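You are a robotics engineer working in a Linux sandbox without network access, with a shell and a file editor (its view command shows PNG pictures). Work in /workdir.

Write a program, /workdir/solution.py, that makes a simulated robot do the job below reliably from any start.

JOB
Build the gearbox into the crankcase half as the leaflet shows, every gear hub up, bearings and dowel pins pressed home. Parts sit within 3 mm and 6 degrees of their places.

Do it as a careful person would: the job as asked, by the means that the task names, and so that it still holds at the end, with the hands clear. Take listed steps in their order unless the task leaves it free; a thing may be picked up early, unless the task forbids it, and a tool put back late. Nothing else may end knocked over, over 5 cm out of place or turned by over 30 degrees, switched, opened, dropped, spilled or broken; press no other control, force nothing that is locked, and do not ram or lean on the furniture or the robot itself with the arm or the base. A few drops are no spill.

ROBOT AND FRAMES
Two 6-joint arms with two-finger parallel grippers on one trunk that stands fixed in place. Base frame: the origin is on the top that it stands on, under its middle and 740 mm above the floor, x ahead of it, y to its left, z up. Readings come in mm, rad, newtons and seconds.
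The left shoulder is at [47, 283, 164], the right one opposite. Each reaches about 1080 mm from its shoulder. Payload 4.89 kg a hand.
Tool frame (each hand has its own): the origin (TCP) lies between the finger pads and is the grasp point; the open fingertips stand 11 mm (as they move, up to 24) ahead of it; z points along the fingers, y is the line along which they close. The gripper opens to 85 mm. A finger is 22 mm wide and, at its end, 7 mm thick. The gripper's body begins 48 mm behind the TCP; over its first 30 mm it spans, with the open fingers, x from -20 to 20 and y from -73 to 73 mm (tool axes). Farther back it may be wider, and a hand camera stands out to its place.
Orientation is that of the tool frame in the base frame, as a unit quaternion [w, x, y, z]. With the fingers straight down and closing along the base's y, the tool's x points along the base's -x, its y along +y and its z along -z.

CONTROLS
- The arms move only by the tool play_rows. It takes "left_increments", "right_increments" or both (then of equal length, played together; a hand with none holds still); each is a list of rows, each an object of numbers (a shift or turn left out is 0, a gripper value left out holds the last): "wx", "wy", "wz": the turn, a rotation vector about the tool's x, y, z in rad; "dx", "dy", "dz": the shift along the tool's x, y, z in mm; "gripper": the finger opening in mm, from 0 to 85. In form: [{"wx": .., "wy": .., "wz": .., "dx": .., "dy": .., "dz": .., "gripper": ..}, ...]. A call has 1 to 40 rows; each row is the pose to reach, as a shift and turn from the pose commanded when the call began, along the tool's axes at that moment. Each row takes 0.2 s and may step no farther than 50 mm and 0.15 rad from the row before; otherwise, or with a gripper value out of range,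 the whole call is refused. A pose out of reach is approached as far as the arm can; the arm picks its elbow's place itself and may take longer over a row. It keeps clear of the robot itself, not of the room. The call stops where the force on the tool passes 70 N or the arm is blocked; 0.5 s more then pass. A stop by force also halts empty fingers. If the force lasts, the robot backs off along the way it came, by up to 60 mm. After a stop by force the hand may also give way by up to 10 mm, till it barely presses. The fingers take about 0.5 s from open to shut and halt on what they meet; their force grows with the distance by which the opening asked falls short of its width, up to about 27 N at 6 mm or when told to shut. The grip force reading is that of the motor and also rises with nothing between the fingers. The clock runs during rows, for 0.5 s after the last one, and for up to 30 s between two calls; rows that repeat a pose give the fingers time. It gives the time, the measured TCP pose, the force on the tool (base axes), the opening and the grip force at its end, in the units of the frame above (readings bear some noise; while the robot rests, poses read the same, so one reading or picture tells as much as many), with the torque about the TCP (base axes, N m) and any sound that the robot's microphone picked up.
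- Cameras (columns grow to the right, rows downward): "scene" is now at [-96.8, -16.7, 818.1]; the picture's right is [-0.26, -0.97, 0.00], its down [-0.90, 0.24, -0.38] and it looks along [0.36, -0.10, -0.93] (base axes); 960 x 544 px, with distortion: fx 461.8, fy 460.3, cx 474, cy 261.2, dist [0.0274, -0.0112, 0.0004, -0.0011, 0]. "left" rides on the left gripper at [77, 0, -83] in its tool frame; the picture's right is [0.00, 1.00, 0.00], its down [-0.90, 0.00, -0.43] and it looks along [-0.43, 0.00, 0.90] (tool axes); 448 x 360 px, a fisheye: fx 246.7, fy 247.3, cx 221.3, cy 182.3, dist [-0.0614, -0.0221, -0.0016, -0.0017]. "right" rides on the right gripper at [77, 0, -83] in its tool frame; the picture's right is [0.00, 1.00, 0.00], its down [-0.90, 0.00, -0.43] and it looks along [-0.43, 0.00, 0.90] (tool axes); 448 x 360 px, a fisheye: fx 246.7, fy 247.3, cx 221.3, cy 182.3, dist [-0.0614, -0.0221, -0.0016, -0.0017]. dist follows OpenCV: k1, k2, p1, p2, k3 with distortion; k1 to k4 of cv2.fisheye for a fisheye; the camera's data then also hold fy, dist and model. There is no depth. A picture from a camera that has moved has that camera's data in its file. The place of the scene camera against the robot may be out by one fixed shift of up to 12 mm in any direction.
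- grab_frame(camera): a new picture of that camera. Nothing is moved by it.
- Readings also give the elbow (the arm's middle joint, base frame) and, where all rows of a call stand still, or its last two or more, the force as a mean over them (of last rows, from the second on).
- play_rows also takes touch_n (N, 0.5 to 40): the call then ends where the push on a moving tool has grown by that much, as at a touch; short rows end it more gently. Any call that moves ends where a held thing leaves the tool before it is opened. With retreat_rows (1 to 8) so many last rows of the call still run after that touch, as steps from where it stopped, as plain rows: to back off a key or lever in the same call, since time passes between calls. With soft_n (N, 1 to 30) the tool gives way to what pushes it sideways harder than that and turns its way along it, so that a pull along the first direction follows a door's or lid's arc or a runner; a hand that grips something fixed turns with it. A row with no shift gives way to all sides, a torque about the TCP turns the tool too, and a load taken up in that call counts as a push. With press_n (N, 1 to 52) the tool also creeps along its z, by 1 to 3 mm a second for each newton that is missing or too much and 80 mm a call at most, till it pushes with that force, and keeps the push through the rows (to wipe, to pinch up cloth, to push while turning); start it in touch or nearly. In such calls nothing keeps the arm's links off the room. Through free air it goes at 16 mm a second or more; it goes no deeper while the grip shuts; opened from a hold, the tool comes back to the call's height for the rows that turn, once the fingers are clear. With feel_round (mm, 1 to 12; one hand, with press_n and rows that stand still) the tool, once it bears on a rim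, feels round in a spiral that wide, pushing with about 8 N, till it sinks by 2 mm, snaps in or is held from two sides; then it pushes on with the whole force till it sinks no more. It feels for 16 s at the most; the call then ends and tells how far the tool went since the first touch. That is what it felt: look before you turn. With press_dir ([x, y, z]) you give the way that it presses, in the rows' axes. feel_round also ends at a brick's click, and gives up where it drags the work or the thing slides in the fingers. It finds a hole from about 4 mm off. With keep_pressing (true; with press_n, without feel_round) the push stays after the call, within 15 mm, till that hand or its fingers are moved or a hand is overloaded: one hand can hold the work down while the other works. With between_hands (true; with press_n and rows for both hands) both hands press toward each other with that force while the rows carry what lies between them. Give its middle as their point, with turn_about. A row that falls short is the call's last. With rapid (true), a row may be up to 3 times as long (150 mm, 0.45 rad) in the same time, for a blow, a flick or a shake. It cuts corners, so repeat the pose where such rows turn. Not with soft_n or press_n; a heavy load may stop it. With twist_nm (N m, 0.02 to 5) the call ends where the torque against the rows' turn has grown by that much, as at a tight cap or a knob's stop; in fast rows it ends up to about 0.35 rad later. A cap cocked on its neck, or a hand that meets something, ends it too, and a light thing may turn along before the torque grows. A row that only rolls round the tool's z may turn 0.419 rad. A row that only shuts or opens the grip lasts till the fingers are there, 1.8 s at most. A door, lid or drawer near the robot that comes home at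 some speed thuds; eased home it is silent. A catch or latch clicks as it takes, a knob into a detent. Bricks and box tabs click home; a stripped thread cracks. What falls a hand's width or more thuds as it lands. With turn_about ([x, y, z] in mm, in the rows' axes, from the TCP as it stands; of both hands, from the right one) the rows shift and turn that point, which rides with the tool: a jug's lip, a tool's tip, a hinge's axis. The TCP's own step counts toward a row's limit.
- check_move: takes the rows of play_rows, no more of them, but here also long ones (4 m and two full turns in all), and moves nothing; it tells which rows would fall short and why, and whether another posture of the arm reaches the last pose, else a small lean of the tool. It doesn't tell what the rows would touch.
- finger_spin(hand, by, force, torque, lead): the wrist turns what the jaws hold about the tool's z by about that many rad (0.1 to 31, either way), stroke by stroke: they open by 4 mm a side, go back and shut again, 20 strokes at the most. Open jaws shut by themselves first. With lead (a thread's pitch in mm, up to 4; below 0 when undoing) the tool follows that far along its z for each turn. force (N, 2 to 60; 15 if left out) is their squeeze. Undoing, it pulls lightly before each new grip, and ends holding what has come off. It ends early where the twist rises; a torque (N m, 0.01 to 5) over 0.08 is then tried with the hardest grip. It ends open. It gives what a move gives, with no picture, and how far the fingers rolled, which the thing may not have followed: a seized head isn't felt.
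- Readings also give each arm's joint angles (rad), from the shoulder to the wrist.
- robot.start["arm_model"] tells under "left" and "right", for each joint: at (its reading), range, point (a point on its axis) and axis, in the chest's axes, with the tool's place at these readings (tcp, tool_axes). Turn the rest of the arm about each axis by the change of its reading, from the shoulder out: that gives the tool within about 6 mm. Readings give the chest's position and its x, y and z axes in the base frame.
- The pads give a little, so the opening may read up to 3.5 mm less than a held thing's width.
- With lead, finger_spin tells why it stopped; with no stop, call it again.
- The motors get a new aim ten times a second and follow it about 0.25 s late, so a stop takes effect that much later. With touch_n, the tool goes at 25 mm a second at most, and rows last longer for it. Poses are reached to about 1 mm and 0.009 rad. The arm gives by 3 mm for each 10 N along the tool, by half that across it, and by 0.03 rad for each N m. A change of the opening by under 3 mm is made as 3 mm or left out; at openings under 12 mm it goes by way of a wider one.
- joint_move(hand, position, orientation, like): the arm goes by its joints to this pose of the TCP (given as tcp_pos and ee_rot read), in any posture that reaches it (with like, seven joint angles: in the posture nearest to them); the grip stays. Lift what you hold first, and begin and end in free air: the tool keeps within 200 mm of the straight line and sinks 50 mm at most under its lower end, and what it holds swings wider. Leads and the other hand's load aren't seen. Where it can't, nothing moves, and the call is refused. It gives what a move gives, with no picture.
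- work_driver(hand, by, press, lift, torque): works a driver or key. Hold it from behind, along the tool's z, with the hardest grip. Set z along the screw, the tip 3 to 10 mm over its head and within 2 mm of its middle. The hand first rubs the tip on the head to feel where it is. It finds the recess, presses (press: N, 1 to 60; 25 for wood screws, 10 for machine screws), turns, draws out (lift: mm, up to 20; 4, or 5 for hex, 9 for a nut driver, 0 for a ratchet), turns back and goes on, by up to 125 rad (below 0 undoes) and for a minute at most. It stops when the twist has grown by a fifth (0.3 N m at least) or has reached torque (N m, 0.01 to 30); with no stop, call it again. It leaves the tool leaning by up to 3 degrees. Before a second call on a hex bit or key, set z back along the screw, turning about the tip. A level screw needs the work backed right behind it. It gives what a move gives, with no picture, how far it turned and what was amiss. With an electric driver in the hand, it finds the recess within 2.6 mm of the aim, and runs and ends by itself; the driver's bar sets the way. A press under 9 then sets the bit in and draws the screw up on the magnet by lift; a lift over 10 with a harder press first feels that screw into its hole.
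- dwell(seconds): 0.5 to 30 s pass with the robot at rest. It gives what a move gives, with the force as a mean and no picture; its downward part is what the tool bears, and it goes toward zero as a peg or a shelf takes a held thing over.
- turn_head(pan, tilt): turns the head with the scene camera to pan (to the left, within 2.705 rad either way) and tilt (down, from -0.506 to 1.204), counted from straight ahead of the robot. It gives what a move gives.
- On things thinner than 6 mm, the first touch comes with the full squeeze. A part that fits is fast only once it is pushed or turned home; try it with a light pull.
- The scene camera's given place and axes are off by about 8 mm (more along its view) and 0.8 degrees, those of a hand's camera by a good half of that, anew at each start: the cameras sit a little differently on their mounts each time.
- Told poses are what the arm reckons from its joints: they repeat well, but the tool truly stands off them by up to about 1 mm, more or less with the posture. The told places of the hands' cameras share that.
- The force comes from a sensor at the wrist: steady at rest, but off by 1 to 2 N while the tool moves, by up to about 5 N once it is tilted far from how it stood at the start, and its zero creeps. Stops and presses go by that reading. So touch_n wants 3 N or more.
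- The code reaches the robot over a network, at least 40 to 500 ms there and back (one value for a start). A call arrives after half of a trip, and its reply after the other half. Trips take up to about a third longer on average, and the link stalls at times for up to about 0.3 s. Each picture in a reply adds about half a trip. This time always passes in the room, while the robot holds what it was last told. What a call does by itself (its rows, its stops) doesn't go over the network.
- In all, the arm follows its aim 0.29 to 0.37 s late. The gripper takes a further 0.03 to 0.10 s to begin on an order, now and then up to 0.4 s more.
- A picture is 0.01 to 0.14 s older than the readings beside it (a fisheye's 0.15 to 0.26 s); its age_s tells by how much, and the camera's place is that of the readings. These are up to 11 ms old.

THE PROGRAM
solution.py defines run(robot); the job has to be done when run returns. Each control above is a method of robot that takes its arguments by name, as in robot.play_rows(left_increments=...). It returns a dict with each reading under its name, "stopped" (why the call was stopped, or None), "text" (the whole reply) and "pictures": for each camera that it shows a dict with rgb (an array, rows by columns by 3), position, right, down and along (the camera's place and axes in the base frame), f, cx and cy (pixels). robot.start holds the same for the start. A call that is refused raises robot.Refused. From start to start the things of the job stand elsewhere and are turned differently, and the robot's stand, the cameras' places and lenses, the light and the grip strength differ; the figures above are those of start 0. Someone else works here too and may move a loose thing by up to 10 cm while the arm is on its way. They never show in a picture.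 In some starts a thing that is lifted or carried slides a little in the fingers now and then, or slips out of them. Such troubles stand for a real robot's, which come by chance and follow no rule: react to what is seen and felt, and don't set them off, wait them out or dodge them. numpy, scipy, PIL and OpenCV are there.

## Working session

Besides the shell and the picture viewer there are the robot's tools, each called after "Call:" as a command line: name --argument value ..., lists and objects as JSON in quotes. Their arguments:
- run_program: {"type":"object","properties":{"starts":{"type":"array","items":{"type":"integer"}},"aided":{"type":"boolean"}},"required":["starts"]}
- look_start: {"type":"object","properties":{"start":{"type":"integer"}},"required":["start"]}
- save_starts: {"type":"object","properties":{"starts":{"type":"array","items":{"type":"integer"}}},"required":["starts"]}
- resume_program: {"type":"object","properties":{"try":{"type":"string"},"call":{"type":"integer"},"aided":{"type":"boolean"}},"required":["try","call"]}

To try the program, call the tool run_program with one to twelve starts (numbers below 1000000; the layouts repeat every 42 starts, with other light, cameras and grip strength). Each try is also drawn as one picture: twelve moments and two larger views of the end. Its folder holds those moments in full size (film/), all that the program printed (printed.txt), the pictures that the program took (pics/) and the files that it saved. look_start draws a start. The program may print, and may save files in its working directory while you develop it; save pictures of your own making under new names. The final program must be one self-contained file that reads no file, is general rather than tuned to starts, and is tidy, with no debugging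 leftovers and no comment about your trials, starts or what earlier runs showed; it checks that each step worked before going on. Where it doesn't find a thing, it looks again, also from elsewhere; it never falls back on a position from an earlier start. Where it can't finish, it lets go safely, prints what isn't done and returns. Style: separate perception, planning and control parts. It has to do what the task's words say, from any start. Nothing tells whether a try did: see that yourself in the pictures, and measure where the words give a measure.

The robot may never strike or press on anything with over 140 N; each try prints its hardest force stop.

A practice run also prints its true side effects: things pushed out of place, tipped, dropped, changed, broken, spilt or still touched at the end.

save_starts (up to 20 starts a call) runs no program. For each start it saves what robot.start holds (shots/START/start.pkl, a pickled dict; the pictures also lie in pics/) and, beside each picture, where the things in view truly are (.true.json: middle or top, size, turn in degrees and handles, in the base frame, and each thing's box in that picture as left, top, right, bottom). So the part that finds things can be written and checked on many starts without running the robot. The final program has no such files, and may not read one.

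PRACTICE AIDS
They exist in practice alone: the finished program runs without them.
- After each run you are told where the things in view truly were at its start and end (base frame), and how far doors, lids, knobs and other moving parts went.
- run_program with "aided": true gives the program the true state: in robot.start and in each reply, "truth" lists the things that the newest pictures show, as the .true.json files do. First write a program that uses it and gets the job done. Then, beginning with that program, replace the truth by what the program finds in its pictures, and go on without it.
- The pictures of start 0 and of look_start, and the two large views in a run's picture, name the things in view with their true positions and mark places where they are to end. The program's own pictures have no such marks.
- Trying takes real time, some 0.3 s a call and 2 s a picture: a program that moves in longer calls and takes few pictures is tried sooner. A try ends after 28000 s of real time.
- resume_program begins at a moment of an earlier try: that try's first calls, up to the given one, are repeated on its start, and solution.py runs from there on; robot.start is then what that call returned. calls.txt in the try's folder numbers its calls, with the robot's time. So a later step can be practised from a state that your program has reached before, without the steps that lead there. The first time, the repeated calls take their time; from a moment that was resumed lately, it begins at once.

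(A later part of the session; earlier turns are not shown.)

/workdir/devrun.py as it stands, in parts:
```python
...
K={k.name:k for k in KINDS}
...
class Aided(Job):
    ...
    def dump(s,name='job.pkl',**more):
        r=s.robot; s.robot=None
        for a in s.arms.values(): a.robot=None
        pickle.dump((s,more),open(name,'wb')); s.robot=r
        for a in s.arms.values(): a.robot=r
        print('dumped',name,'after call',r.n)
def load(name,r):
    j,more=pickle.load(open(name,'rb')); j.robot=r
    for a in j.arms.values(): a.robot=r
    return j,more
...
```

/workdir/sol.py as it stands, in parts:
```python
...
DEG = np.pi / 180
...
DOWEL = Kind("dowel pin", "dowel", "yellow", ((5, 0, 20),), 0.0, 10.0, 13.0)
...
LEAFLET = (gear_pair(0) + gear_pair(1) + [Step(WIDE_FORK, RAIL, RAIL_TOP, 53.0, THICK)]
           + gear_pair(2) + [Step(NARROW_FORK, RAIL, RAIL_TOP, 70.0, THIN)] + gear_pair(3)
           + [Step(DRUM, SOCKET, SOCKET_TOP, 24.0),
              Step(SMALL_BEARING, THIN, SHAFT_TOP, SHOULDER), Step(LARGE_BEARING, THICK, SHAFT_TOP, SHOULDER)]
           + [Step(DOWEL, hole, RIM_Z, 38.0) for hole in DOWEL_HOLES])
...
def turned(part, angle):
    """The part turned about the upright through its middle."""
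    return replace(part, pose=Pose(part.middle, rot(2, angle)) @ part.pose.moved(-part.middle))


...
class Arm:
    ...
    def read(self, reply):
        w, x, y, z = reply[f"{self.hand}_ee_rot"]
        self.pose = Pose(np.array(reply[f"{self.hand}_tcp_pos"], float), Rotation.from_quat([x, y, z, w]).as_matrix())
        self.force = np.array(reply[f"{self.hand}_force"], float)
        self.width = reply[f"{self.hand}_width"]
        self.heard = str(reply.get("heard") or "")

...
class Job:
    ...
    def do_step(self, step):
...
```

```bash
cd /workdir && cat src/g_control.py src/h_job.py
```

```text
# ======================================================================================
# Control
# ======================================================================================

ROW_KEYS = ("dx", "dy", "dz", "wx", "wy", "wz")


def eased(count):
    """Shares of a way, row by row, that start and end gently."""
    ramp = np.minimum(np.arange(1, count + 1), np.arange(count, 0, -1)).clip(0, 3)
    return np.cumsum(ramp) / ramp.sum()


class Arm:
    """One arm: its readings, the pose that it is aiming at, and its moves."""

    def __init__(self, robot, hand):
        self.robot, self.hand = robot, hand
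        self.mount = np.zeros(6)        # its camera's error
        self.held = None                # the part in its fingers, in the tool's frame
        self.zero = np.zeros(3)
        self.read(robot.start)
        self.aim = self.pose

    def read(self, reply):
        w, x, y, z = reply[f"{self.hand}_ee_rot"]
        self.pose = Pose(np.array(reply[f"{self.hand}_tcp_pos"], float), Rotation.from_quat([x, y, z, w]).as_matrix())
        self.force = np.array(reply[f"{self.hand}_force"], float)
        self.width = reply[f"{self.hand}_width"]
        self.heard = str(reply.get("heard") or "")

    @property
    def posture(self):
        return posture_of(self.hand, self.aim)

    @property
    def push(self):
        """The force on the tool since the last tare."""
        return self.force - self.zero

    def tare(self):
        self.zero = self.force

    def rows(self, poses, grip=None):
        rows = []
        for pose in poses:
            step = self.aim.inverse() @ pose
            row = dict(zip(ROW_KEYS, map(float, np.r_[step.p, to_rotvec(step.R)])))
            rows.append(row if grip is None else dict(row, gripper=float(grip)))
        return {f"{self.hand}_increments": rows}

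    def play(self, poses, grip=None, **options):
        """Go through these poses, one a row. Returns False if a touch or anything else cut the way short."""
        poses = list(poses)
        while poses:
            count = next((k for k, pose in enumerate(poses[:40]) if norm(to_rotvec(self.aim.R.T @ pose.R)) > 2.8), 40)
            batch, poses = poses[:count], poses[count:]
            reply = self.robot.play_rows(**self.rows(batch, grip), **options)
            self.read(reply)
            if any("out of reach" in key for key in reply):
                self.aim = self.pose
                raise Trouble(f"the {self.hand} arm fell short")
            if reply["stopped"]:
                self.aim = self.aim_after_stop([self.aim] + batch)
                return False
            self.aim = batch[-1]
        return True

    def aim_after_stop(self, poses):
        """The aim stays on the way that was being gone, as far beyond the tool as the arm has given."""
        place = self.pose.p - self.give()
        dense = [a.toward(b, share) for a, b in zip(poses, poses[1:]) for share in np.linspace(0, 1, 6)]
        nearest = min(dense, key=lambda pose: norm(pose.p - place) + 100 * norm(to_rotvec(pose.R.T @ self.pose.R)))
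        return nearest if norm(nearest.p - place) < 2.5 else Pose(place, self.pose.R)

    def give(self):
        """How far the present push bends the arm."""
        return self.pose.R @ (self.pose.R.T @ self.push * [0.15, 0.15, 0.3])

    def line(self, goal, step=30.0, grip=None, **options):
        """Go straight to a pose, by at most so many mm a row."""
        length = max(norm(goal.p - self.aim.p), norm(to_rotvec(self.aim.R.T @ goal.R)) * step / 0.1)
        count = int(length / step) + 1
        shares = np.arange(1, count + 1) / count if step < 6 else eased(count + 2 * (length > 8))
        return self.play([self.aim.toward(goal, share) for share in shares], grip, **options)

    def shift(self, by, step=30.0, grip=None, **options):
        return self.line(self.aim.moved(by), step, grip, **options)

    def follow(self, postures, pace, grip=None):
        """Go along a route, slowing at its corners; pace is the share of the top speed."""
        poses = []
        for start, end in zip(postures, postures[1:]):
            dense = np.linspace(start, end, 50)
            tools = Body(self.hand, dense).tool
            turns = Rotation.from_matrix(np.swapaxes(tools.R[:-1], 1, 2) @ tools.R[1:]).magnitude()
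            efforts = np.max([norm(np.diff(tools.p, axis=0)) / 46, turns / 0.14,
                              np.abs(np.diff(joints_of(dense), axis=0)).max(1) / 0.2], axis=0)
            efforts = np.r_[0, np.cumsum(efforts + 1e-9)]
            shares = np.interp(eased(int(efforts[-1] / pace) + 3) * efforts[-1], efforts, np.linspace(0, 1, 50))
            poses += [Body(self.hand, start + share * (end - start)).tool for share in shares]
        if not self.play(poses, grip):
            raise Trouble(f"the {self.hand} arm was stopped on its way")
        self.realign(0.3)

    def realign(self, share):
        """In free air, draw the reckoned aim toward the measured pose, so that errors do not add up."""
        self.aim = self.aim.toward(self.pose, share)

    def settle(self, goal):
        """Bring the measured pose to the goal."""
        for _ in range(2):
            miss = Pose(goal.p - self.pose.p, goal.R @ self.pose.R.T)
            if norm(miss.p) < 0.3 and norm(to_rotvec(miss.R)) < 0.008:
                break
            self.line(Pose(self.aim.p + miss.p, miss.R @ self.aim.R))

    def set_grip(self, width):
        self.play([self.aim] * 2, width)

    def can_reach(self, poses):
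        """Whether the robot itself would let this arm go through these poses."""
        return "fall short" not in self.robot.check_move(**self.rows(poses))["text"]

    # ---- work by touch

    @property
    def foot(self):
        """The height of the held part's foot."""
        return (self.pose @ self.held.pose).p[2]

    def sink(self, foot, limit, step=2.0):
        """Lower the held part to this height unless it takes more than limit newtons. True if it got there."""
        self.shift((foot - (self.aim @ self.held.pose).p[2]) * UP, step, touch_n=limit)
        if self.width < self.held.kind.grip - 3:
            raise Trouble(f"the {self.held.kind.name} has slipped out")
        return self.foot < foot + 1.5

    def lean(self, force):
        """Bear down with about this force."""
        self.shift((self.push[2] - force) * 0.3 * UP, 1.5)

    def yield_sideways(self, gain):
        self.shift(np.clip(self.push * [gain, gain, 0], -2, 2))

    def feel_round(self, centre, radius, pitch):
        """Slide the held part in a widening spiral under a light push. True as soon as it sinks."""
        self.lean(4.0)
        level = self.foot
        for inner in np.arange(0.0, radius, pitch):
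            count = int(np.clip(2 * np.pi * (inner + pitch) / pitch, 8, 20))
            shares = np.arange(1, count + 1) / count
            ring = at_height(centre, self.aim.p[2]) + (inner + pitch * shares)[:, None] * heading(2 * np.pi * shares)
            free = self.play([Pose(point, self.aim.R) for point in ring], touch_n=5)
            print('      ring',round(inner,1),free,round(self.foot,1),self.push.round(1))
            if not free or self.foot < level - 0.7:
                return True
        return False

    def thread(self, foot, limit, radius, pitch):
        """Work the held part down to this height, onto a shaft or into a hole. True if it got there."""
        centre, blocked = self.aim.p.copy(), []
        for _ in range(10):
            if self.sink(foot, limit):
                if norm(self.push[:2]) > 2:
                    self.yield_sideways(0.17)
                return True
            self.lean(limit - 2)
            print('      lean',round(self.foot,1),(self.pose.p-centre)[:2].round(1),self.push.round(1))
            tries = sum(abs(level - self.foot) < 0.6 for level in blocked)
            blocked.append(self.foot)
            if tries >= 4:
                break
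            if self.push[2] > limit - 5 and (norm(self.push[:2]) < 1.6 or tries == 2):
                if not self.feel_round(centre, radius, pitch):
                    break
            else:
                self.yield_sideways(0.25)
        return False

    def press(self, force):
        """Bear down on what lies under the fingertips, harder and harder. Returns the height of the tips."""
        self.tare()
        self.shift(-14 * UP, 2.0, touch_n=5)
        for _ in range(6):
            if self.push[2] > force - 4:
                break
            self.shift((self.push[2] - force) * 0.3 * UP, 1.5)
            print('      press',round(self.pose.p[2] - fingertip(self.width),1),self.push.round(1),self.heard)
        return self.pose.p[2] - fingertip(self.width)


# ======================================================================================
# The job
# ======================================================================================

class Job:
    def __init__(self, robot):
        self.robot = robot
        self.arms = {hand: Arm(robot, hand) for hand in HANDS}
        self.cases = {}         # the crankcase's pose as each arm reckons it
        self.room = self.planner = None

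    # ---- looking

    def picture(self, camera, reply=None):
        """A picture with the robot's own parts marked out."""
        reply = reply or self.robot.grab_frame(camera=camera)
        picture = Picture(reply["pictures"][camera], camera)
        if camera in HANDS:
            picture.correct(self.arms[camera].mount)
        for hand, arm in self.arms.items():
            centres, radii = Body(hand, posture_of(hand, arm.pose)).balls(0, 7 if hand == camera else 13)
            picture.hide(centres, radii + 8)
        if camera in HANDS:
            arm = self.arms[camera]
            balls = hand_balls(arm.width)
            balls = balls[balls[:, 2] > -70]
            picture.hide(arm.pose.apply(balls[:, :3]), balls[:, 3] + 5)
        return picture

    def find_case(self):
        pictures = [self.picture(camera, self.robot.start) for camera in ("scene",) + HANDS]
        yaws = np.arange(-21, 22, 3) * DEG
        score, case = max((find_rim(picture, (250, 50), (200, 480), yaws, 2.0) for picture in pictures),
                          key=lambda found: found[0])
        self.room = Room(case)
        self.planner = Planner(self.room)

    def calibrate_hand(self, hand):
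        pictures = []
        for tool in self.planner.views_round(hand, self.room.case.apply(CASE_MIDDLE), 5):
            self.travel(hand, tool)
            pictures.append(self.picture(hand))
        self.arms[hand].mount, self.cases[hand] = calibrate(pictures, self.room.case)
        self.room.case = self.cases[hand]
        self.planner.hands.append(hand)
        return [picture.correct(self.arms[hand].mount) for picture in pictures]

    # ---- getting about

    def go_to(self, hand, posture, grip=None):
        arm = self.arms[hand]
        if norm((posture - arm.posture) * POSTURE_WEIGHTS) > 0.5:
            route = self.planner.route(hand, arm.posture, posture, self.arms[other(hand)].posture,
                                       max(arm.width, grip or 0), arm.held)
            arm.follow(route, 0.7 if arm.held else 1.0, grip)

    def make_way(self, hand, tools):
        """Park the other arm where it lets this hand pass these poses."""
        idle = self.arms[other(hand)]
        posture = self.planner.idle_posture(hand, tools, idle.posture)
        self.go_to(idle.hand, posture)

    def travel(self, hand, tool, grip=None, also=()):
        self.make_way(hand, [tool, *also])
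        self.go_to(hand, posture_of(hand, tool), grip)

    def park(self, hand):
        swing = self.arms[hand].posture[0]
        self.go_to(hand, min(self.planner.parked(hand), key=lambda posture: abs(posture[0] - swing)))

    # ---- taking a part

    def take(self, part, move):
        """Pick the part up, looking at it on the way down."""
        arm, kind, grasp = self.arms[move.hand], part.kind, move.grasp
        self.travel(arm.hand, grasp.moved(LOOK_LIFTS[0] * UP), opening_for(kind), also=[grasp])
        for lift in LOOK_LIFTS:
            if lift < LOOK_LIFTS[0]:
                arm.line(grasp.moved(lift * UP))
            found = self.locate(arm.hand, part)
            if found is None:
                self.room.loose.remove(part)
                raise Trouble(f"the {kind.name} is not where it was")
            turn = wrap(found.yaw - part.yaw) if kind.jaws or part.lying else 0.0
            shift = norm(found.middle - part.middle)
            grasp = Pose(found.middle, rot(2, turn)) @ grasp.moved(-part.middle)
            part.pose = found.pose
            if shift > 9 or abs(turn) > 15 * DEG:
                raise Trouble(f"the {kind.name} lies otherwise than thought")
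        arm.settle(grasp.moved(LOOK_LIFTS[-1] * UP))
        arm.tare()
        lowered = arm.shift((4 - LOOK_LIFTS[-1]) * UP, 5.0, kind.grip + 9, touch_n=4)
        if lowered:
            arm.shift((-7 if kind.taken_by_hub else -4) * UP, 1.5, touch_n=3)
        if arm.pose.p[2] > grasp.p[2] + 2:
            raise Trouble(f"the fingers met something beside the {kind.name}")
        held = held_as(part, Pose(at_height(arm.pose.p, grasp.p[2]), arm.pose.R) if kind.taken_by_hub else arm.pose)
        arm.set_grip(0)
        print('   grasp dz',round(arm.pose.p[2]-grasp.p[2],1),arm.push.round(1))
        if abs(arm.width - kind.grip) > 2.5:
            arm.set_grip(opening_for(kind))
            raise Trouble(f"the grip on the {kind.name} is not right")
        self.room.loose.remove(part)
        arm.held = held
        arm.shift(LOOK_LIFTS[0] * UP, 20.0)

    def set_down(self, move):
        arm = self.arms[move.hand]
        tool = move.goal @ arm.held.pose.inverse()
        self.travel(arm.hand, tool.moved(60 * UP), also=[tool])
        arm.line(tool.moved(6 * UP), 15.0)
        arm.tare()
        arm.shift(-8 * UP, 1.0, touch_n=3)
        part = Part(arm.held.kind, move.goal)
        arm.set_grip(opening_for(part.kind))
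        arm.held = None
        self.room.loose.append(part)
        arm.shift(LOOK_LIFTS[0] * UP)

    # ---- fitting a part

    def carry_over(self, step, move):
        """Bring the held part over its place, just above where it enters."""
        arm = self.arms[move.hand]
        tool_at = lambda z: move.goal.moved((z - move.goal.p[2]) * UP) @ arm.held.pose.inverse()
        high = tool_at(SHAFT_TOP + 12 if step.kind is not DOWEL else step.entry + 14)
        self.travel(arm.hand, high, also=[tool_at(move.goal.p[2])])
        look = max(step.entry, SHAFT_TOP * bool(step.kind.jaws)) + 8
        arm.line(tool_at(look), 15.0)
        picture = self.picture(arm.hand)
        case = refit_case(picture, self.cases[arm.hand])
        self.check_held(picture, arm)
        seat = Pose(at_height(case.apply(at_height(step.place, 0)), look),
                    rot(2, case.yaw + step.yaw) if step.kind.jaws else move.goal.R)
        arm.settle(seat @ arm.held.pose.inverse())
        arm.tare()

    def let_go(self, arm):
        kind, arm.held = arm.held.kind, None
        arm.set_grip(kind.grip + 8)

    def fit(self, step, move):
        arm, kind = self.arms[move.hand], step.kind
        self.carry_over(step, move)
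        end = move.goal.p[2]
        through = {"gear": SHOULDER - 10, "dowel": step.entry - 4}.get(kind.family, step.entry - 7)
        if not arm.thread(through, 10, 4.0, 0.8):
            print('   NOT THREADED')
        print('   on',round(arm.foot,1),arm.push.round(1),arm.robot.last['time'])
        if kind.jaws:
            arm.sink(step.seat + 9, 8, 5.0)
            print('   hub?',round(arm.foot,1),arm.push.round(1))
            arm.sink(step.seat - 1, 4, 1.0)
        else:
            arm.sink(end - (4 if kind.family in ("drum", "dowel") else 1), 8, 5.0 if kind.family == "gear" else 2.0)
        print('   down',round(arm.foot,1),end,arm.push.round(1),arm.heard)
        if kind.family in ("drum", "dowel", "bearing"):
            arm.lean(12); print('   lean',round(arm.foot,1),arm.push.round(1),arm.heard); arm.lean(0)
        self.let_go(arm)
        arm.shift(((SHAFT_TOP if kind is not DOWEL else 75) + 10 + fingertip(arm.width) - arm.aim.p[2]) * UP)
        if kind.family in ("bearing", "dowel"):
            self.press_home(step, arm)
        self.room.built.append(step)

    def press_home(self, step, arm):
        width = 2 * step.kind.bore + 6 if step.kind.bore else 0.0
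        if step.kind.bore:
            tool = Pose(at_height(arm.aim.p, step.seat + step.kind.height + fingertip(width)), arm.aim.R)
            arm.set_grip(width)
        else:
            nearness = lambda choice: choice[0] + 5 * (choice[1] != arm.hand) + 0.01 * norm(
                (posture_of(choice[1], choice[2]) - self.arms[choice[1]].posture) * POSTURE_WEIGHTS)
            _, hand, tool = min(self.planner.presses(step, width), key=nearness)
            arm = self.arms[hand]
            print('   before press',self.tell(step.kind,hand))
            self.travel(hand, tool.moved(40 * UP), width)
        arm.line(tool.moved(11 * UP), 10.0)
        top = arm.press(42)
        arm.shift(45 * UP)

    def do_step(self, step):
        for attempt in range(4):
            parts = [part for part in self.room.loose if part.kind is step.kind]
            move, part = next(((move, part) for part in parts for move in self.planner.moves(part, step)))
            print(step.kind.name,move.hand,'fits',move.fits,round(move.cost,1),self.robot.last['time'])
            try:
                self.take(part, move)
                self.robot.tag='held '+step.kind.name
                if move.fits:
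                    self.fit(step, move)
                    print('   =>',self.tell(step.kind,move.hand))
                    return
                self.set_down(move)
            except Trouble as trouble:
                print('  TROUBLE',trouble)
                self.recover(step, self.arms[move.hand])
```

```bash
cd /workdir && cat devrun.py data.py t10.py solution.py build.py; cat t6.py
```

```text
import sys; sys.path.insert(0,'/workdir')
import pickle,time,traceback
from sol import *
K={k.name:k for k in KINDS}
class Log:
    "robot wrapper that keeps pictures with truth and readings"
    def __init__(s,robot,verbose=False):
        s.r=robot; s.start=robot.start; s.Refused=robot.Refused; s.last=robot.start; s.shots=[]; s.truth={}; s.verbose=verbose; s.tag=''; s.n=0; s.note(robot.start)
    def note(s,r):
        seen={}
        for t in r.get('truth') or []: seen.setdefault(t['name'],[]).append(t)
        for k,v in seen.items():
            if k!='dowel pin' or len(v)>=2 or k not in s.truth: s.truth[k]=v
        s.seen=seen
        for c,p in (r.get('pictures') or {}).items():
            s.shots.append(dict(cam=c,data=dict(p),truth=r.get('truth'),tag=s.tag,call=s.n,state={k:v for k,v in s.last.items() if k.startswith(('left_','right_'))}))
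    def __getattr__(s,name):
        def f(**kw):
            r=getattr(s.r,name)(**kw); s.n+=1
            if 'left_tcp_pos' in r: s.last=r
            if r.get('pictures'): s.note(r)
            if name=='play_rows' and (s.verbose or (r['stopped'] and 'touch_n' not in kw)):
                h='left' if 'left_increments' in kw else 'right'
                print(f"   [{s.n}] {h[0]} n{len(kw[h+'_increments'])}",r[h+'_tcp_pos'],'F',r[h+'_force'],'w',r[h+'_width'],'t',r['time'],(r['stopped'] or '')[:100],r.get('heard') or '')
            return r
        return f
    def save(s,extra=None): pickle.dump((s.shots,extra),open('shots.pkl','wb'))
def part_of(t):
    k=K[t['name']]; c=np.array(t['centre'],float); y=t['yaw']*DEG
    if t['tilt']>45: return Part(k,lying_pose(k,c,y-90*DEG))
    if k.jaws: c=c-24.5*heading(y)
    return Part(k,level_pose(c[0],c[1],y))
class Aided(Job):
    def setup(s):
        r=s.robot; s.find_case()
        for h in HANDS: s.park(h)
        r.tag='scene'; s.picture('scene'); r.tag='cal'
        for h in HANDS:
            try: s.calibrate_hand(h); s.park(h)
            except Trouble as e: print(h,e)
        s.room.loose=[part_of(t) for n,v in r.truth.items() if n in K for t in v]+[Part(BLOCK,s.room.case@level_pose(195,165))]
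        for t in r.truth.get('gearbox leaflet',[]): s.room.leaflet=level_pose(*t['centre'][:2],(t['yaw']+90)*DEG)@level_pose(-96,0); s.room.leaflet_half=215
        print('case',{h:c.p.round(1) for h,c in s.cases.items()},len(s.room.loose))
    def locate(s,hand,part):
        s.robot.tag='look '+part.kind.name; s.picture(hand)
        c=[part_of(t) for t in s.robot.seen.get(part.kind.name,[])]
        c=[p for p in c if norm(p.middle-part.middle)<30]
        return c[0] if c else None
    def check_held(s,picture,arm):
        t=s.robot.seen.get(arm.held.kind.name,[]); e=Part(arm.held.kind,arm.pose@arm.held.pose)
        for t in t:
            if norm(t['centre']-e.middle)<40: print('   inhand',(arm.pose.R.T@(t['centre']-e.middle)).round(1),'tilt',t['tilt'],'yaw',round(wrap(t['yaw']*DEG-e.yaw)/DEG) if e.kind.jaws else '')
        if arm.width<arm.held.kind.grip-3: raise Trouble('lost')
    def recover(s,step,arm):
        if arm.width<step.kind.grip-3: arm.held=None
        arm.shift((170-arm.aim.p[2])*UP); s.robot.tag='lost'; s.picture(arm.hand); print('   now',s.tell(step.kind)); s.picture('scene'); print('   now',s.tell(step.kind))
        s.room.loose=[p for p in s.room.loose if p.kind is not step.kind]+[p for p in map(part_of,s.robot.truth[step.kind.name]) if p.middle[2]<40]
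    def tell(s,kind,hand=None):
        if hand: s.picture(hand)
        return [((s.room.case.inverse().apply(t['centre'])).round(1).tolist(),t['yaw'],t['tilt'],t['foot_top_z']) for t in s.robot.seen.get(kind.name,[])]
    def dump(s,name='job.pkl',**more):
        r=s.robot; s.robot=None
        for a in s.arms.values(): a.robot=None
        pickle.dump((s,more),open(name,'wb')); s.robot=r
        for a in s.arms.values(): a.robot=r
        print('dumped',name,'after call',r.n)
def load(name,r):
    j,more=pickle.load(open(name,'rb')); j.robot=r
    for a in j.arms.values(): a.robot=r
    return j,more
def foot(a): return (a.pose@a.held.pose).p[2]

def logged(f):
    def run(robot):
        out=sys.stdout; sys.stdout=open('log.txt','w',buffering=1); r=Log(robot); extra=None
        try: extra=f(r)
        except Exception: traceback.print_exc(file=sys.stdout); print('CRASH',file=out)
        r.save(extra); sys.stdout=out
    return run
"dev: datasets of pictures with truth"
import pickle,glob,os
from devrun import *
def hide_robot(p,st,cam):
    for h in HANDS:
        w,x,y,z=st[h+'_ee_rot']; pose=Pose(np.array(st[h+'_tcp_pos'],float),Rotation.from_quat([x,y,z,w]).as_matrix())
        c,r=Body(h,posture_of(h,pose)).balls(0,7 if h==cam else 13); p.hide(c,r+8)
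        if h==cam:
            b=hand_balls(st[h+'_width']); b=b[b[:,2]>-70]; b[:,1]+=np.sign(b[:,1])*3*(b[:,2]>-40); p.hide(pose.apply(b[:,:3]),b[:,3]+3); p.tool=pose; p.width=st[h+'_width']
    c,r=mast_balls(); p.hide(c,r)
    return p
def run_data(run):
    shots,_=pickle.load(open(f'runs/{run}/shots.pkl','rb'))
    f=f'runs/{run}/mounts.pkl'
    if not os.path.exists(f):
        M={}
        p=Picture([s for s in shots if s['cam']=='scene'][-1 if run<'016' else 1]['data'],'scene')
        for h in HANDS:
            ps=[hide_robot(Picture(s['data'],h),s['state'],h) for s in shots if s['tag']=='cal' and s['cam']==h][:5]
            if len(ps)<3: continue
            sc,c=find_rim(ps[0],(250,50),(200,480),[0.],2.0)
            try: M[h]=calibrate(ps,c)
            except Trouble as e: print(run,h,e)
        pickle.dump(M,open(f,'wb'))
    M=pickle.load(open(f,'rb'))
    def pic(s):
        p=Picture(s['data'],s['cam'])
        if s['cam'] in M: p.correct(M[s['cam']][0])
        p.tag=s['tag']; p.call=s['call']; p.truth=[part_of(t) for t in s['truth'] or [] if t['name'] in K]; p.raw=s['truth']
        return hide_robot(p,s['state'],s['cam'])
    return shots,M,pic
RUNS=sorted(os.path.basename(os.path.dirname(f)) for f in glob.glob('runs/*/shots.pkl') if f>'runs/013')
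def class_image(p):
    c=p.colours; im=np.zeros(p.rgb.shape,np.float32)
    for n,col in dict(black=(160,0,160),silver=(220,220,220),orange=(0,100,255),yellow=(0,230,230),blue=(255,60,0)).items(): im+=c[n][...,None]*np.array(col,np.float32)
    im[p.usable==0]=im[p.usable==0]*0.3+[0,70,0]
    return im.clip(0,255).astype(np.uint8)
def overlay(im,p,part,z=1,col=(0,0,255),off=(0,0)):
    for paint,pts,hull in faces(part):
        u=((p.project(part.pose.apply(pts))-off+0.5)*z-0.5).astype(np.float32)
        if hull: u=cv2.convexHull(u)[:,0]
        cv2.polylines(im,[np.round(u*16).astype(np.int32)],True,col,1,cv2.LINE_AA,4)
def crop(p,parts,centre,size=64,z=3,classes=False):
    u=np.round(p.project(centre)).astype(int)-size
    src=class_image(p) if classes else (255*(p.rgb[:,:,::-1]/255)**0.7).astype(np.uint8)
    src=cv2.copyMakeBorder(src,400,400,400,400,cv2.BORDER_CONSTANT); u=np.clip(u,-400,[src.shape[1]-400-2*size,src.shape[0]-400-2*size])
    im=cv2.resize(src[u[1]+400:u[1]+400+2*size,u[0]+400:u[0]+400+2*size],None,fx=z,fy=z,interpolation=cv2.INTER_CUBIC)
    for part,col in zip(parts,[(0,0,255),(0,255,0),(255,255,0)]): overlay(im,p,part,z,col,u)
    return im
def sheet(ims,n,name='v/a.png'):
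    ims=list(ims); ims+=[np.zeros_like(ims[0])]*(-len(ims)%n)
    cv2.imwrite(name,np.vstack([np.hstack(ims[i:i+n]) for i in range(0,len(ims),n)]))
def label(im,t): cv2.putText(im,t,(3,14),cv2.FONT_HERSHEY_SIMPLEX,0.5,(255,255,255),1,cv2.LINE_AA); return im
from data import *
import time,sys
np.set_printoptions(suppress=True,linewidth=200,precision=1)
WANT=[s.kind for s in LEAFLET]
for run in sys.argv[1:] or RUNS:
    shots,M,pic=run_data(run)
    if not M: continue
    room=Room(list(M.values())[0][1])
    sc=[s for s in shots if s['cam']=='scene' and s['tag']=='scene'][:1]
    ps=[pic(s) for s in sc+[s for s in shots if s['tag']=='cal' and s['cam'] in M][:10]]
    truth={}
    for s in shots[:14]:
        for t in s['truth'] or []:
            if t['name'] in K: truth[(t['name'],tuple(np.round(np.array(t['centre'][:2])/20)))]=part_of(t)
            if 'leaflet' in t['name']: L=level_pose(*t['centre'][:2],(t['yaw']+90)*DEG)@level_pose(-96,0)
    t0=time.time()
    if sc:
        s_,c=find_rim(ps[0],room.case.p,40,[room.case.yaw],1.0); ps[0].pose=ps[0].pose.moved(room.case.p-c.p)
        ls,lp=find_leaflet(ps[0],room)
        print(run,'scene shift',room.case.p-c.p,round(s_,2),'leaflet',round(ls,2),(L.inverse()@lp).p,round((L.inverse()@lp).yaw/DEG,1),round(time.time()-t0,1))
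        room.leaflet,room.leaflet_half=lp,218
    for sub in (ps,ps[:1]):
        t0=time.time(); found=find_parts(sub,room,WANT,[]); out=[]
        for f in found:
            e=min([norm(t.middle-f.middle) for t in truth.values() if t.kind is f.kind]+[999])
            out.append(f"{''.join(w[:2] for w in f.kind.name.replace('smallest','XS').replace('largest','XL').split()[:2])}:{f.score:.2f}/{e:.0f}"+('!!!' if e>20 else ''))
        print('   ',len(found),round(time.time()-t0,1),' '.join(out))
import sys; sys.path.insert(0,'/workdir')
from devrun import *
@logged
def run(r):
    j=Aided(r); j.setup(); j.dump('job_0.pkl')
    for i,step in enumerate(LEAFLET):
        j.do_step(step); j.dump(f'job_{i+1}.pkl')
    for h in HANDS: j.park(h)
import glob,sys
src=''.join(open(f).read() for f in sorted(glob.glob('/workdir/src/*.py')))
open('/workdir/sol.py','w').write(src)
if 'final' in sys.argv: open('/workdir/solution.py','w').write(src)
from sol import *; from tr import *; import time,sys
from lay import parts
C=pickle.load(open('cases.pkl','rb')); K={k.name:k for k in KINDS}
def part_of(t):
    k=K[t['name']]; c=np.array(t['centre'],float); y=t['yaw']*DEG
    if t['tilt']>45: return Part(k,lying_pose(k,c,y))
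    if k.jaws: c=c-24.5*heading(y)
    return Part(k,level_pose(c[0],c[1],y))
def room_of(s):
    r=Room(level_pose(*C[s][0][:2])); r.loose=[part_of(t) for t in parts(s)]+[Part(BLOCK,r.case@level_pose(195,165))]
    for t in truth(s):
        if 'gearbox leaf' in t['name']: r.leaflet=level_pose(*t['centre'][:2],(t['yaw']+90)*DEG)@level_pose(-96,0); r.leaflet_half=215
    return r
if __name__=='__main__':
  for s in map(int,sys.argv[1:]):
    r=room_of(s); P=Planner(r); o=[]; t=time.time()
    for st in LEAFLET:
        p=[p for p in r.loose if p.kind is st.kind][0]
        m=P.direct_moves(p,st)
        if m: o.append(f"{m[0].hand[0]}{m[0].cost:.0f}")
        else:
            g=[P.grasps(h,p,(0,-10,10,-20,20,-30,30,-40,40)) for h in HANDS]
            o.append('['+st.kind.family+' '+' '.join(f"{min(c+abs(t)/DEG*.3 for c,t,_ in x):.0f}" if x else '-' for x in g)+']')
        r.loose.remove(p); r.built.append(st)
    print(s,C[s][0][:2].round(),' '.join(o),round(time.time()-t),flush=True)
```

View /workdir/start0/pics/000_scene.png

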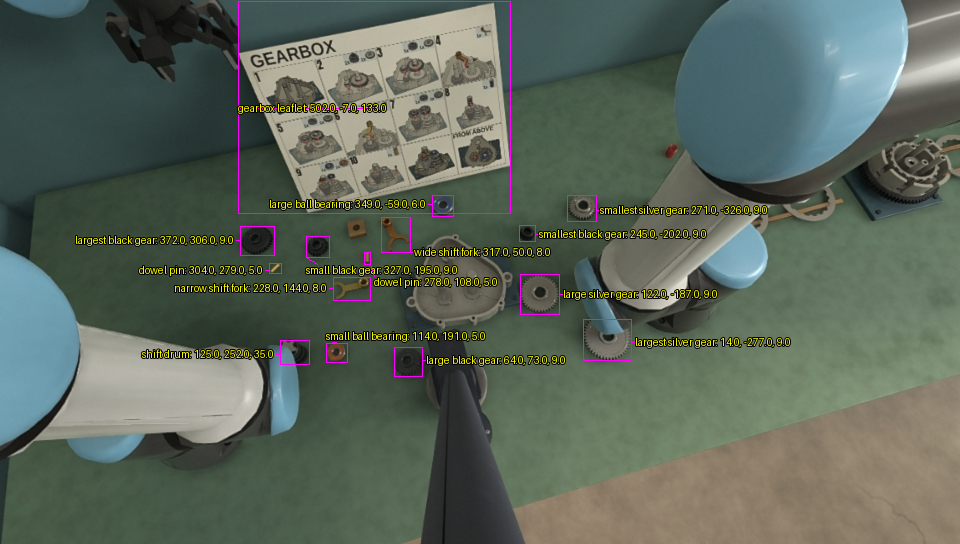

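```bash
cd /workdir && ls runs | tail -22; ls runs/016_start23 | head -30; cat runs/016_start23/log.txt | head -120
```

```text
004_start6
005_start0
006_start0
007_start0
008_start0
009_start0
010_start0
011_start0
012_start0
013_start1
013_start10
014_start8
015_start16
015_start23
015_start31
016_start16
016_start2
016_start23
016_start31
016_start36
016_start9
calls.txt
film
film.png
job_0.pkl
job_1.pkl
job_10.pkl
job_11.pkl
job_12.pkl
job_13.pkl
job_14.pkl
job_15.pkl
job_2.pkl
job_3.pkl
job_4.pkl
job_5.pkl
job_6.pkl
job_7.pkl
job_8.pkl
job_9.pkl
log.txt
mounts.pkl
pics
printed.txt
shots.pkl
solution.py
case {'left': array([304.2, 208.9,   0. ]), 'right': array([304.9, 208.1,   0. ])} 16
dumped job_0.pkl after call 27
smallest black gear right fits True 6.6 58.6
   grasp dz -0.3 [-0.4  0.  -0.3]
   inhand [ 0.   0.3 -0.8] tilt 0 yaw 
   on 84.0 [0.3 0.6 0.5] 84.9
   down 35.7 36.3125 [ 0.  -0.6  0.6] 
   => [([-0.0, 25.9, 35.0], 119.0, 0, [26.0, 43.0])]
dumped job_1.pkl after call 47
largest silver gear left fits True 4.1 90.8
   grasp dz 0.7 [-0.9  1.2  4.7]
   inhand [ 0.4 -0.1  0.2] tilt 0 yaw 
   on 84.1 [ 1.5 -0.4  0.3] 124.7
   down 35.4 36.3125 [-0.1  0.3  0.3] 
   => [([0.1, -26.1, 35.0], 69.0, 0, [26.0, 43.0])]
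dumped job_2.pkl after call 69
small black gear left fits True 0.0 130.6
   grasp dz 0.4 [-0.3  0.3  2.7]
   inhand [0.7 0.2 0.1] tilt 0 yaw 
   on 84.7 [-0.2  0.1  0.4] 166.8
   down 43.4 43.0 [0.3 0.  0.8] 
   => [([-0.0, 25.9, 52.0], 59.0, 0, [43.0, 60.0])]
dumped job_3.pkl after call 90
large silver gear left fits True 0.0 172.8
   grasp dz 0.3 [0.  0.3 2. ]
   inhand [0.8 0.5 0.1] tilt 0 yaw 
   on 83.8 [ 1.  -0.5 -0.2] 204.9
   down 43.2 43.0 [ 0.1 -0.2 -0.6] 
   => [([0.1, -26.1, 52.0], 69.0, 0, [43.0, 60.0])]
dumped job_4.pkl after call 109
wide shift fork left fits True 0.0 211.1
   grasp dz -0.0 [0.2 0.  0.2]
   inhand [-0.9 -0.1  0.3] tilt 0 yaw 1
   on 86.7 [1.6 0.1 0.4] 243.5
   hub? 62.1 [0.3 0.2 0.5]
   down 52.6 53.0 [-0.2  0.2  3. ] 
   => [([25.1, -12.1, 61.0], -150.0, 3, [52.0, 71.0])]
dumped job_5.pkl after call 131
large black gear left fits True 0.0 251.7
   grasp dz 0.6 [-0.3  0.   2.2]
   inhand [1.2 0.4 0.3] tilt 1 yaw 
   on 83.4 [ 0.8  0.4 -0.3] 284.8
   down 60.3 60.0 [0.2 0.1 1.7] 
   => [([-0.0, 25.9, 69.0], 70.0, 0, [60.0, 77.0])]
dumped job_6.pkl after call 153
small silver gear left fits True 0.0 290.1
   grasp dz 0.3 [0.4 0.7 3. ]
   inhand [ 0.5 -0.4 -0.5] tilt 0 yaw 
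   on 83.0 [-0.3  0.4 -0.1] 322.1
   down 60.3 60.0 [ 0.   0.3 -0.1] 
   => [([0.1, -26.1, 69.0], 59.0, 0, [60.0, 77.0])]
dumped job_7.pkl after call 173
narrow shift fork left fits True 0.0 327.2
   grasp dz 0.5 [0.  0.3 0.2]
   inhand [-0.1 -0.4 -0. ] tilt 0 yaw 0
   on 87.2 [4.1 0.4 1.7] 362.6
   hub? 79.4 [3.4 1.  1.8]
   down 70.1 70.0 [3.1 1.4 2.2] 
   => [([26.0, 11.0, 78.0], 151.0, 3, [68.0, 87.0])]
dumped job_8.pkl after call 196
largest black gear left fits True 0.0 369.8
   grasp dz 0.3 [-0.1  0.1  2.3]
   inhand [ 0.1 -0.2  0.4] tilt 0 yaw 
   on 84.7 [ 2.  -2.6  1.8] 399.0
   down 77.5 77.0 [-0.1 -0.1  3.3] 
   => [([-0.0, 25.9, 86.0], 0.0, 0, [77.0, 94.0])]
dumped job_9.pkl after call 217
smallest silver gear left fits True 0.0 403.2
   grasp dz 0.2 [ 0.4 -0.4  3.1]
   inhand [ 0.9  0.1 -0.6] tilt 0 yaw 
   on 84.8 [3.5 1.2 1.4] 440.0
   down 77.3 77.0 [2.9 1.5 3.5] 
   => [([0.1, -26.1, 86.0], 61.0, 0, [77.0, 94.0])]
dumped job_10.pkl after call 239
shift drum left fits True 0.4 444.6
   grasp dz -0.1 [-0.7  0.2  1.1]
   inhand [ 0.7  0.3 -0.1] tilt 0 yaw 
   on 28.1 [ 0.2 -1.   0.1] 480.1
   down 23.2 24.0 [-2.2  0.2  6.3] 
   lean 23.2 [-3.8  1.  13.4] 
   => [([75.1, 0.1, 58.0], -170.0, 0, [23.0, 93.0])]
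dumped job_11.pkl after call 264
small ball bearing left fits True 0.0 487.4
   grasp dz 0.3 [0.3 0.3 0.7]
   inhand [ 0.2 -0.5 -0.1] tilt 0 yaw 
   on 101.5 [0.  0.1 0.1] 511.9
   down 95.8 94.0 [-0.9  0.4  6.3] 
   lean 95.7 [-1.3 -1.7 11. ] 
      press 105.0 [-8.5  1.2 31.9] snap
      press 105.0 [-7.6  1.6 39.3] 
   [291] l n4 [304.1, 234.7, 152.0] F [0.1, -0.1, -0.8] w 17.6 t 528.9 stopped in row 4 (left hand): the held thing left the tool; the commanded pose is now the measured o 
   => [([-0.0, 25.9, 100.0], 0.0, 0, [95.0, 105.0])]
dumped job_12.pkl after call 292
large ball bearing left fits True 0.0 528.9
   grasp dz -0.3 [-0.5 -0.6  0.5]
   inhand [ 0.7  0.4 -0.2] tilt 0 yaw 
   on 101.6 [ 0.9 -0.7  0.2] 552.9
   down 95.9 94.0 [-0.4 -0.3  6.9] 
   lean 95.8 [-1.5  0.3 12.2] 
      press 106.9 [-2.7  0.9 29.3] snap
      press 107.0 [-4.   1.7 40.4] 
   [319] l n4 [304.2, 182.7, 157.4] F [-0.4, 0.0, -0.3] w 23.2 t 571.2 stopped in row 4 (left hand): the held thing left the tool; the commanded pose is now the measured o 
   => [([0.1, -26.1, 101.0], 69.0, 0, [95.0, 107.0])]
dumped job_13.pkl after call 320
dowel pin left fits True 2.0 571.2
   grasp dz -0.1 [-0.1 -0.2 -0.2]
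  TROUBLE the grip on the dowel pin is not right
   now [([240.2, 272.6, 5.0], 109.0, 90, [0.0, 10.0]), ([-80.9, 315.6, 5.0], -129.0, 90, [0.0, 10.0])]
   now [([240.2, 272.6, 5.0], 109.0, 90, [0.0, 10.0]), ([-80.9, 315.6, 5.0], -129.0, 90, [0.0, 10.0])]
dowel pin left fits True 2.0 588.7
   grasp dz -0.2 [ 0.3  0.2 -0.4]
  TROUBLE the grip on the dowel pin is not right
   now [([240.2, 272.6, 5.0], 109.0, 90, [0.0, 10.0]), ([-80.9, 315.6, 5.0], -129.0, 90, [0.0, 10.0])]
   now [([240.2, 272.6, 5.0], 109.0, 90, [0.0, 10.0]), ([-80.9, 315.6, 5.0], -129.0, 90, [0.0, 10.0])]
dowel pin left fits True 2.0 604.7
   grasp dz -0.1 [-0.1  0.1  0.4]
  TROUBLE the grip on the dowel pin is not right
   now [([240.2, 272.6, 5.0], 109.0, 90, [0.0, 10.0]), ([-80.9, 315.6, 5.0], -129.0, 90, [0.0, 10.0])]
   now [([240.2, 272.6, 5.0], 109.0, 90, [0.0, 10.0]), ([-80.9, 315.6, 5.0], -129.0, 90, [0.0, 10.0])]
dowel pin left fits True 2.0 620.7
```

```bash
cd /workdir && python - <<'E'
import re
s=open('devrun.py').read()
s=s.replace("""    for a in j.arms.values(): a.robot=r
    return j,more""","""    for a in j.arms.values(): a.robot=r
    for p in j.room.loose+[a.held for a in j.arms.values() if a.held]: p.kind=K[p.kind.name]
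    j.room.built=LEAFLET[:len(j.room.built)]
    return j,more""")
open('devrun.py','w').write(s)
E
cat > solution.py <<'E'
import sys; sys.path.insert(0,'/workdir')
from devrun import *
@logged
def run(r):
    j,_=load('/workdir/runs/016_start23/job_13.pkl',r)
    for p in j.room.loose:
        if p.kind is DOWEL: p.pose=turned(p,-90*DEG).pose
    r.verbose=True
    for i,step in enumerate(LEAFLET[13:]):
        j.do_step(step); j.dump(f'job_{i+14}.pkl')
E
python build.py; sed -n 315,325p runs/016_start23/calls.txt | cut -c1-200
```

```text
315 562.6 s play_rows
316 564.8 s play_rows
317 568.5 s play_rows
318 569.8 s play_rows
319 571.2 s play_rows
320 571.3 s grab_frame
321 576.2 s play_rows
322 576.4 s grab_frame
323 578.1 s play_rows
324 578.2 s grab_frame
325 579.3 s play_rows
```

Call:
resume_program --try "016_start23" --call 320 --aided true

```text
start 23: the program ran to its end; ended at 726 s after 95 calls; force stops 0; side effects: none; picture: runs/017_start23/film.png
truly, at the start (base frame, mm): smallest black gear middle [172.0, 262.0, 9.0], turned 137.0 degrees; largest silver gear middle [421.0, -161.0, 9.0], turned 7.0 degrees; small black gear middle [479.0, 317.0, 9.0], turned -131.0 degrees; large silver gear middle [223.0, -17.0, 9.0], turned -90.0 degrees; large black gear middle [326.0, 39.0, 9.0], turned -126.0 degrees; small silver gear middle [211.0, -162.0, 9.0], turned -70.0 degrees; largest black gear middle [421.0, 405.0, 9.0], turned 1.0 degrees; smallest silver gear middle [175.0, 135.0, 9.0], turned -148.0 degrees; wide shift fork middle [482.0, 147.0, 8.0], turned -71.0 degrees; narrow shift fork middle [361.0, 542.0, 8.0], turned -30.0 degrees; shift drum middle [426.0, 225.0, 35.0], turned 28.0 degrees; small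 ball bearing middle [519.0, 550.0, 5.0], turned -39.0 degrees; large ball bearing middle [403.0, 32.0, 6.0], turned 37.0 degrees; dowel pin middle [546.0, 480.0, 5.0], turned 109.0 degrees; dowel pin middle [225.0, 524.0, 5.0], turned -129.0 degrees; gearbox leaflet middle [635.0, 209.0, 133.0], turned -89.0 degrees
truly, at the end (base frame, mm): smallest black gear middle [305.0, 234.0, 35.0], turned 119.0 degrees; largest silver gear middle [305.0, 182.0, 35.0], turned 69.0 degrees; small black gear middle [305.0, 234.0, 52.0], turned 59.0 degrees; large silver gear middle [305.0, 182.0, 52.0], turned 69.0 degrees; large black gear middle [305.0, 234.0, 69.0], turned 70.0 degrees; small silver gear middle [305.0, 182.0, 69.0], turned 59.0 degrees; largest black gear middle [305.0, 234.0, 86.0], turned 0.0 degrees; smallest silver gear middle [305.0, 182.0, 86.0], turned 61.0 degrees; wide shift fork middle [330.0, 196.0, 61.0], turned -150.0 degrees; narrow shift fork middle [331.0, 219.0, 78.0], turned 151.0 degrees; shift drum middle [380.0, 208.0, 58.0], turned -170.0 degrees; small ball bearing middle [305.0, 234.0, 100.0], turned 0.0 degrees; large ball bearing middle [305.0, 182.0, 101.0], turned 69.0 degrees; dowel pin middle [305.0, 291.0, 50.0], turned 109.0 degrees; dowel pin middle [116.0, 483.0, 5.0], turned 29.0 degrees
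```

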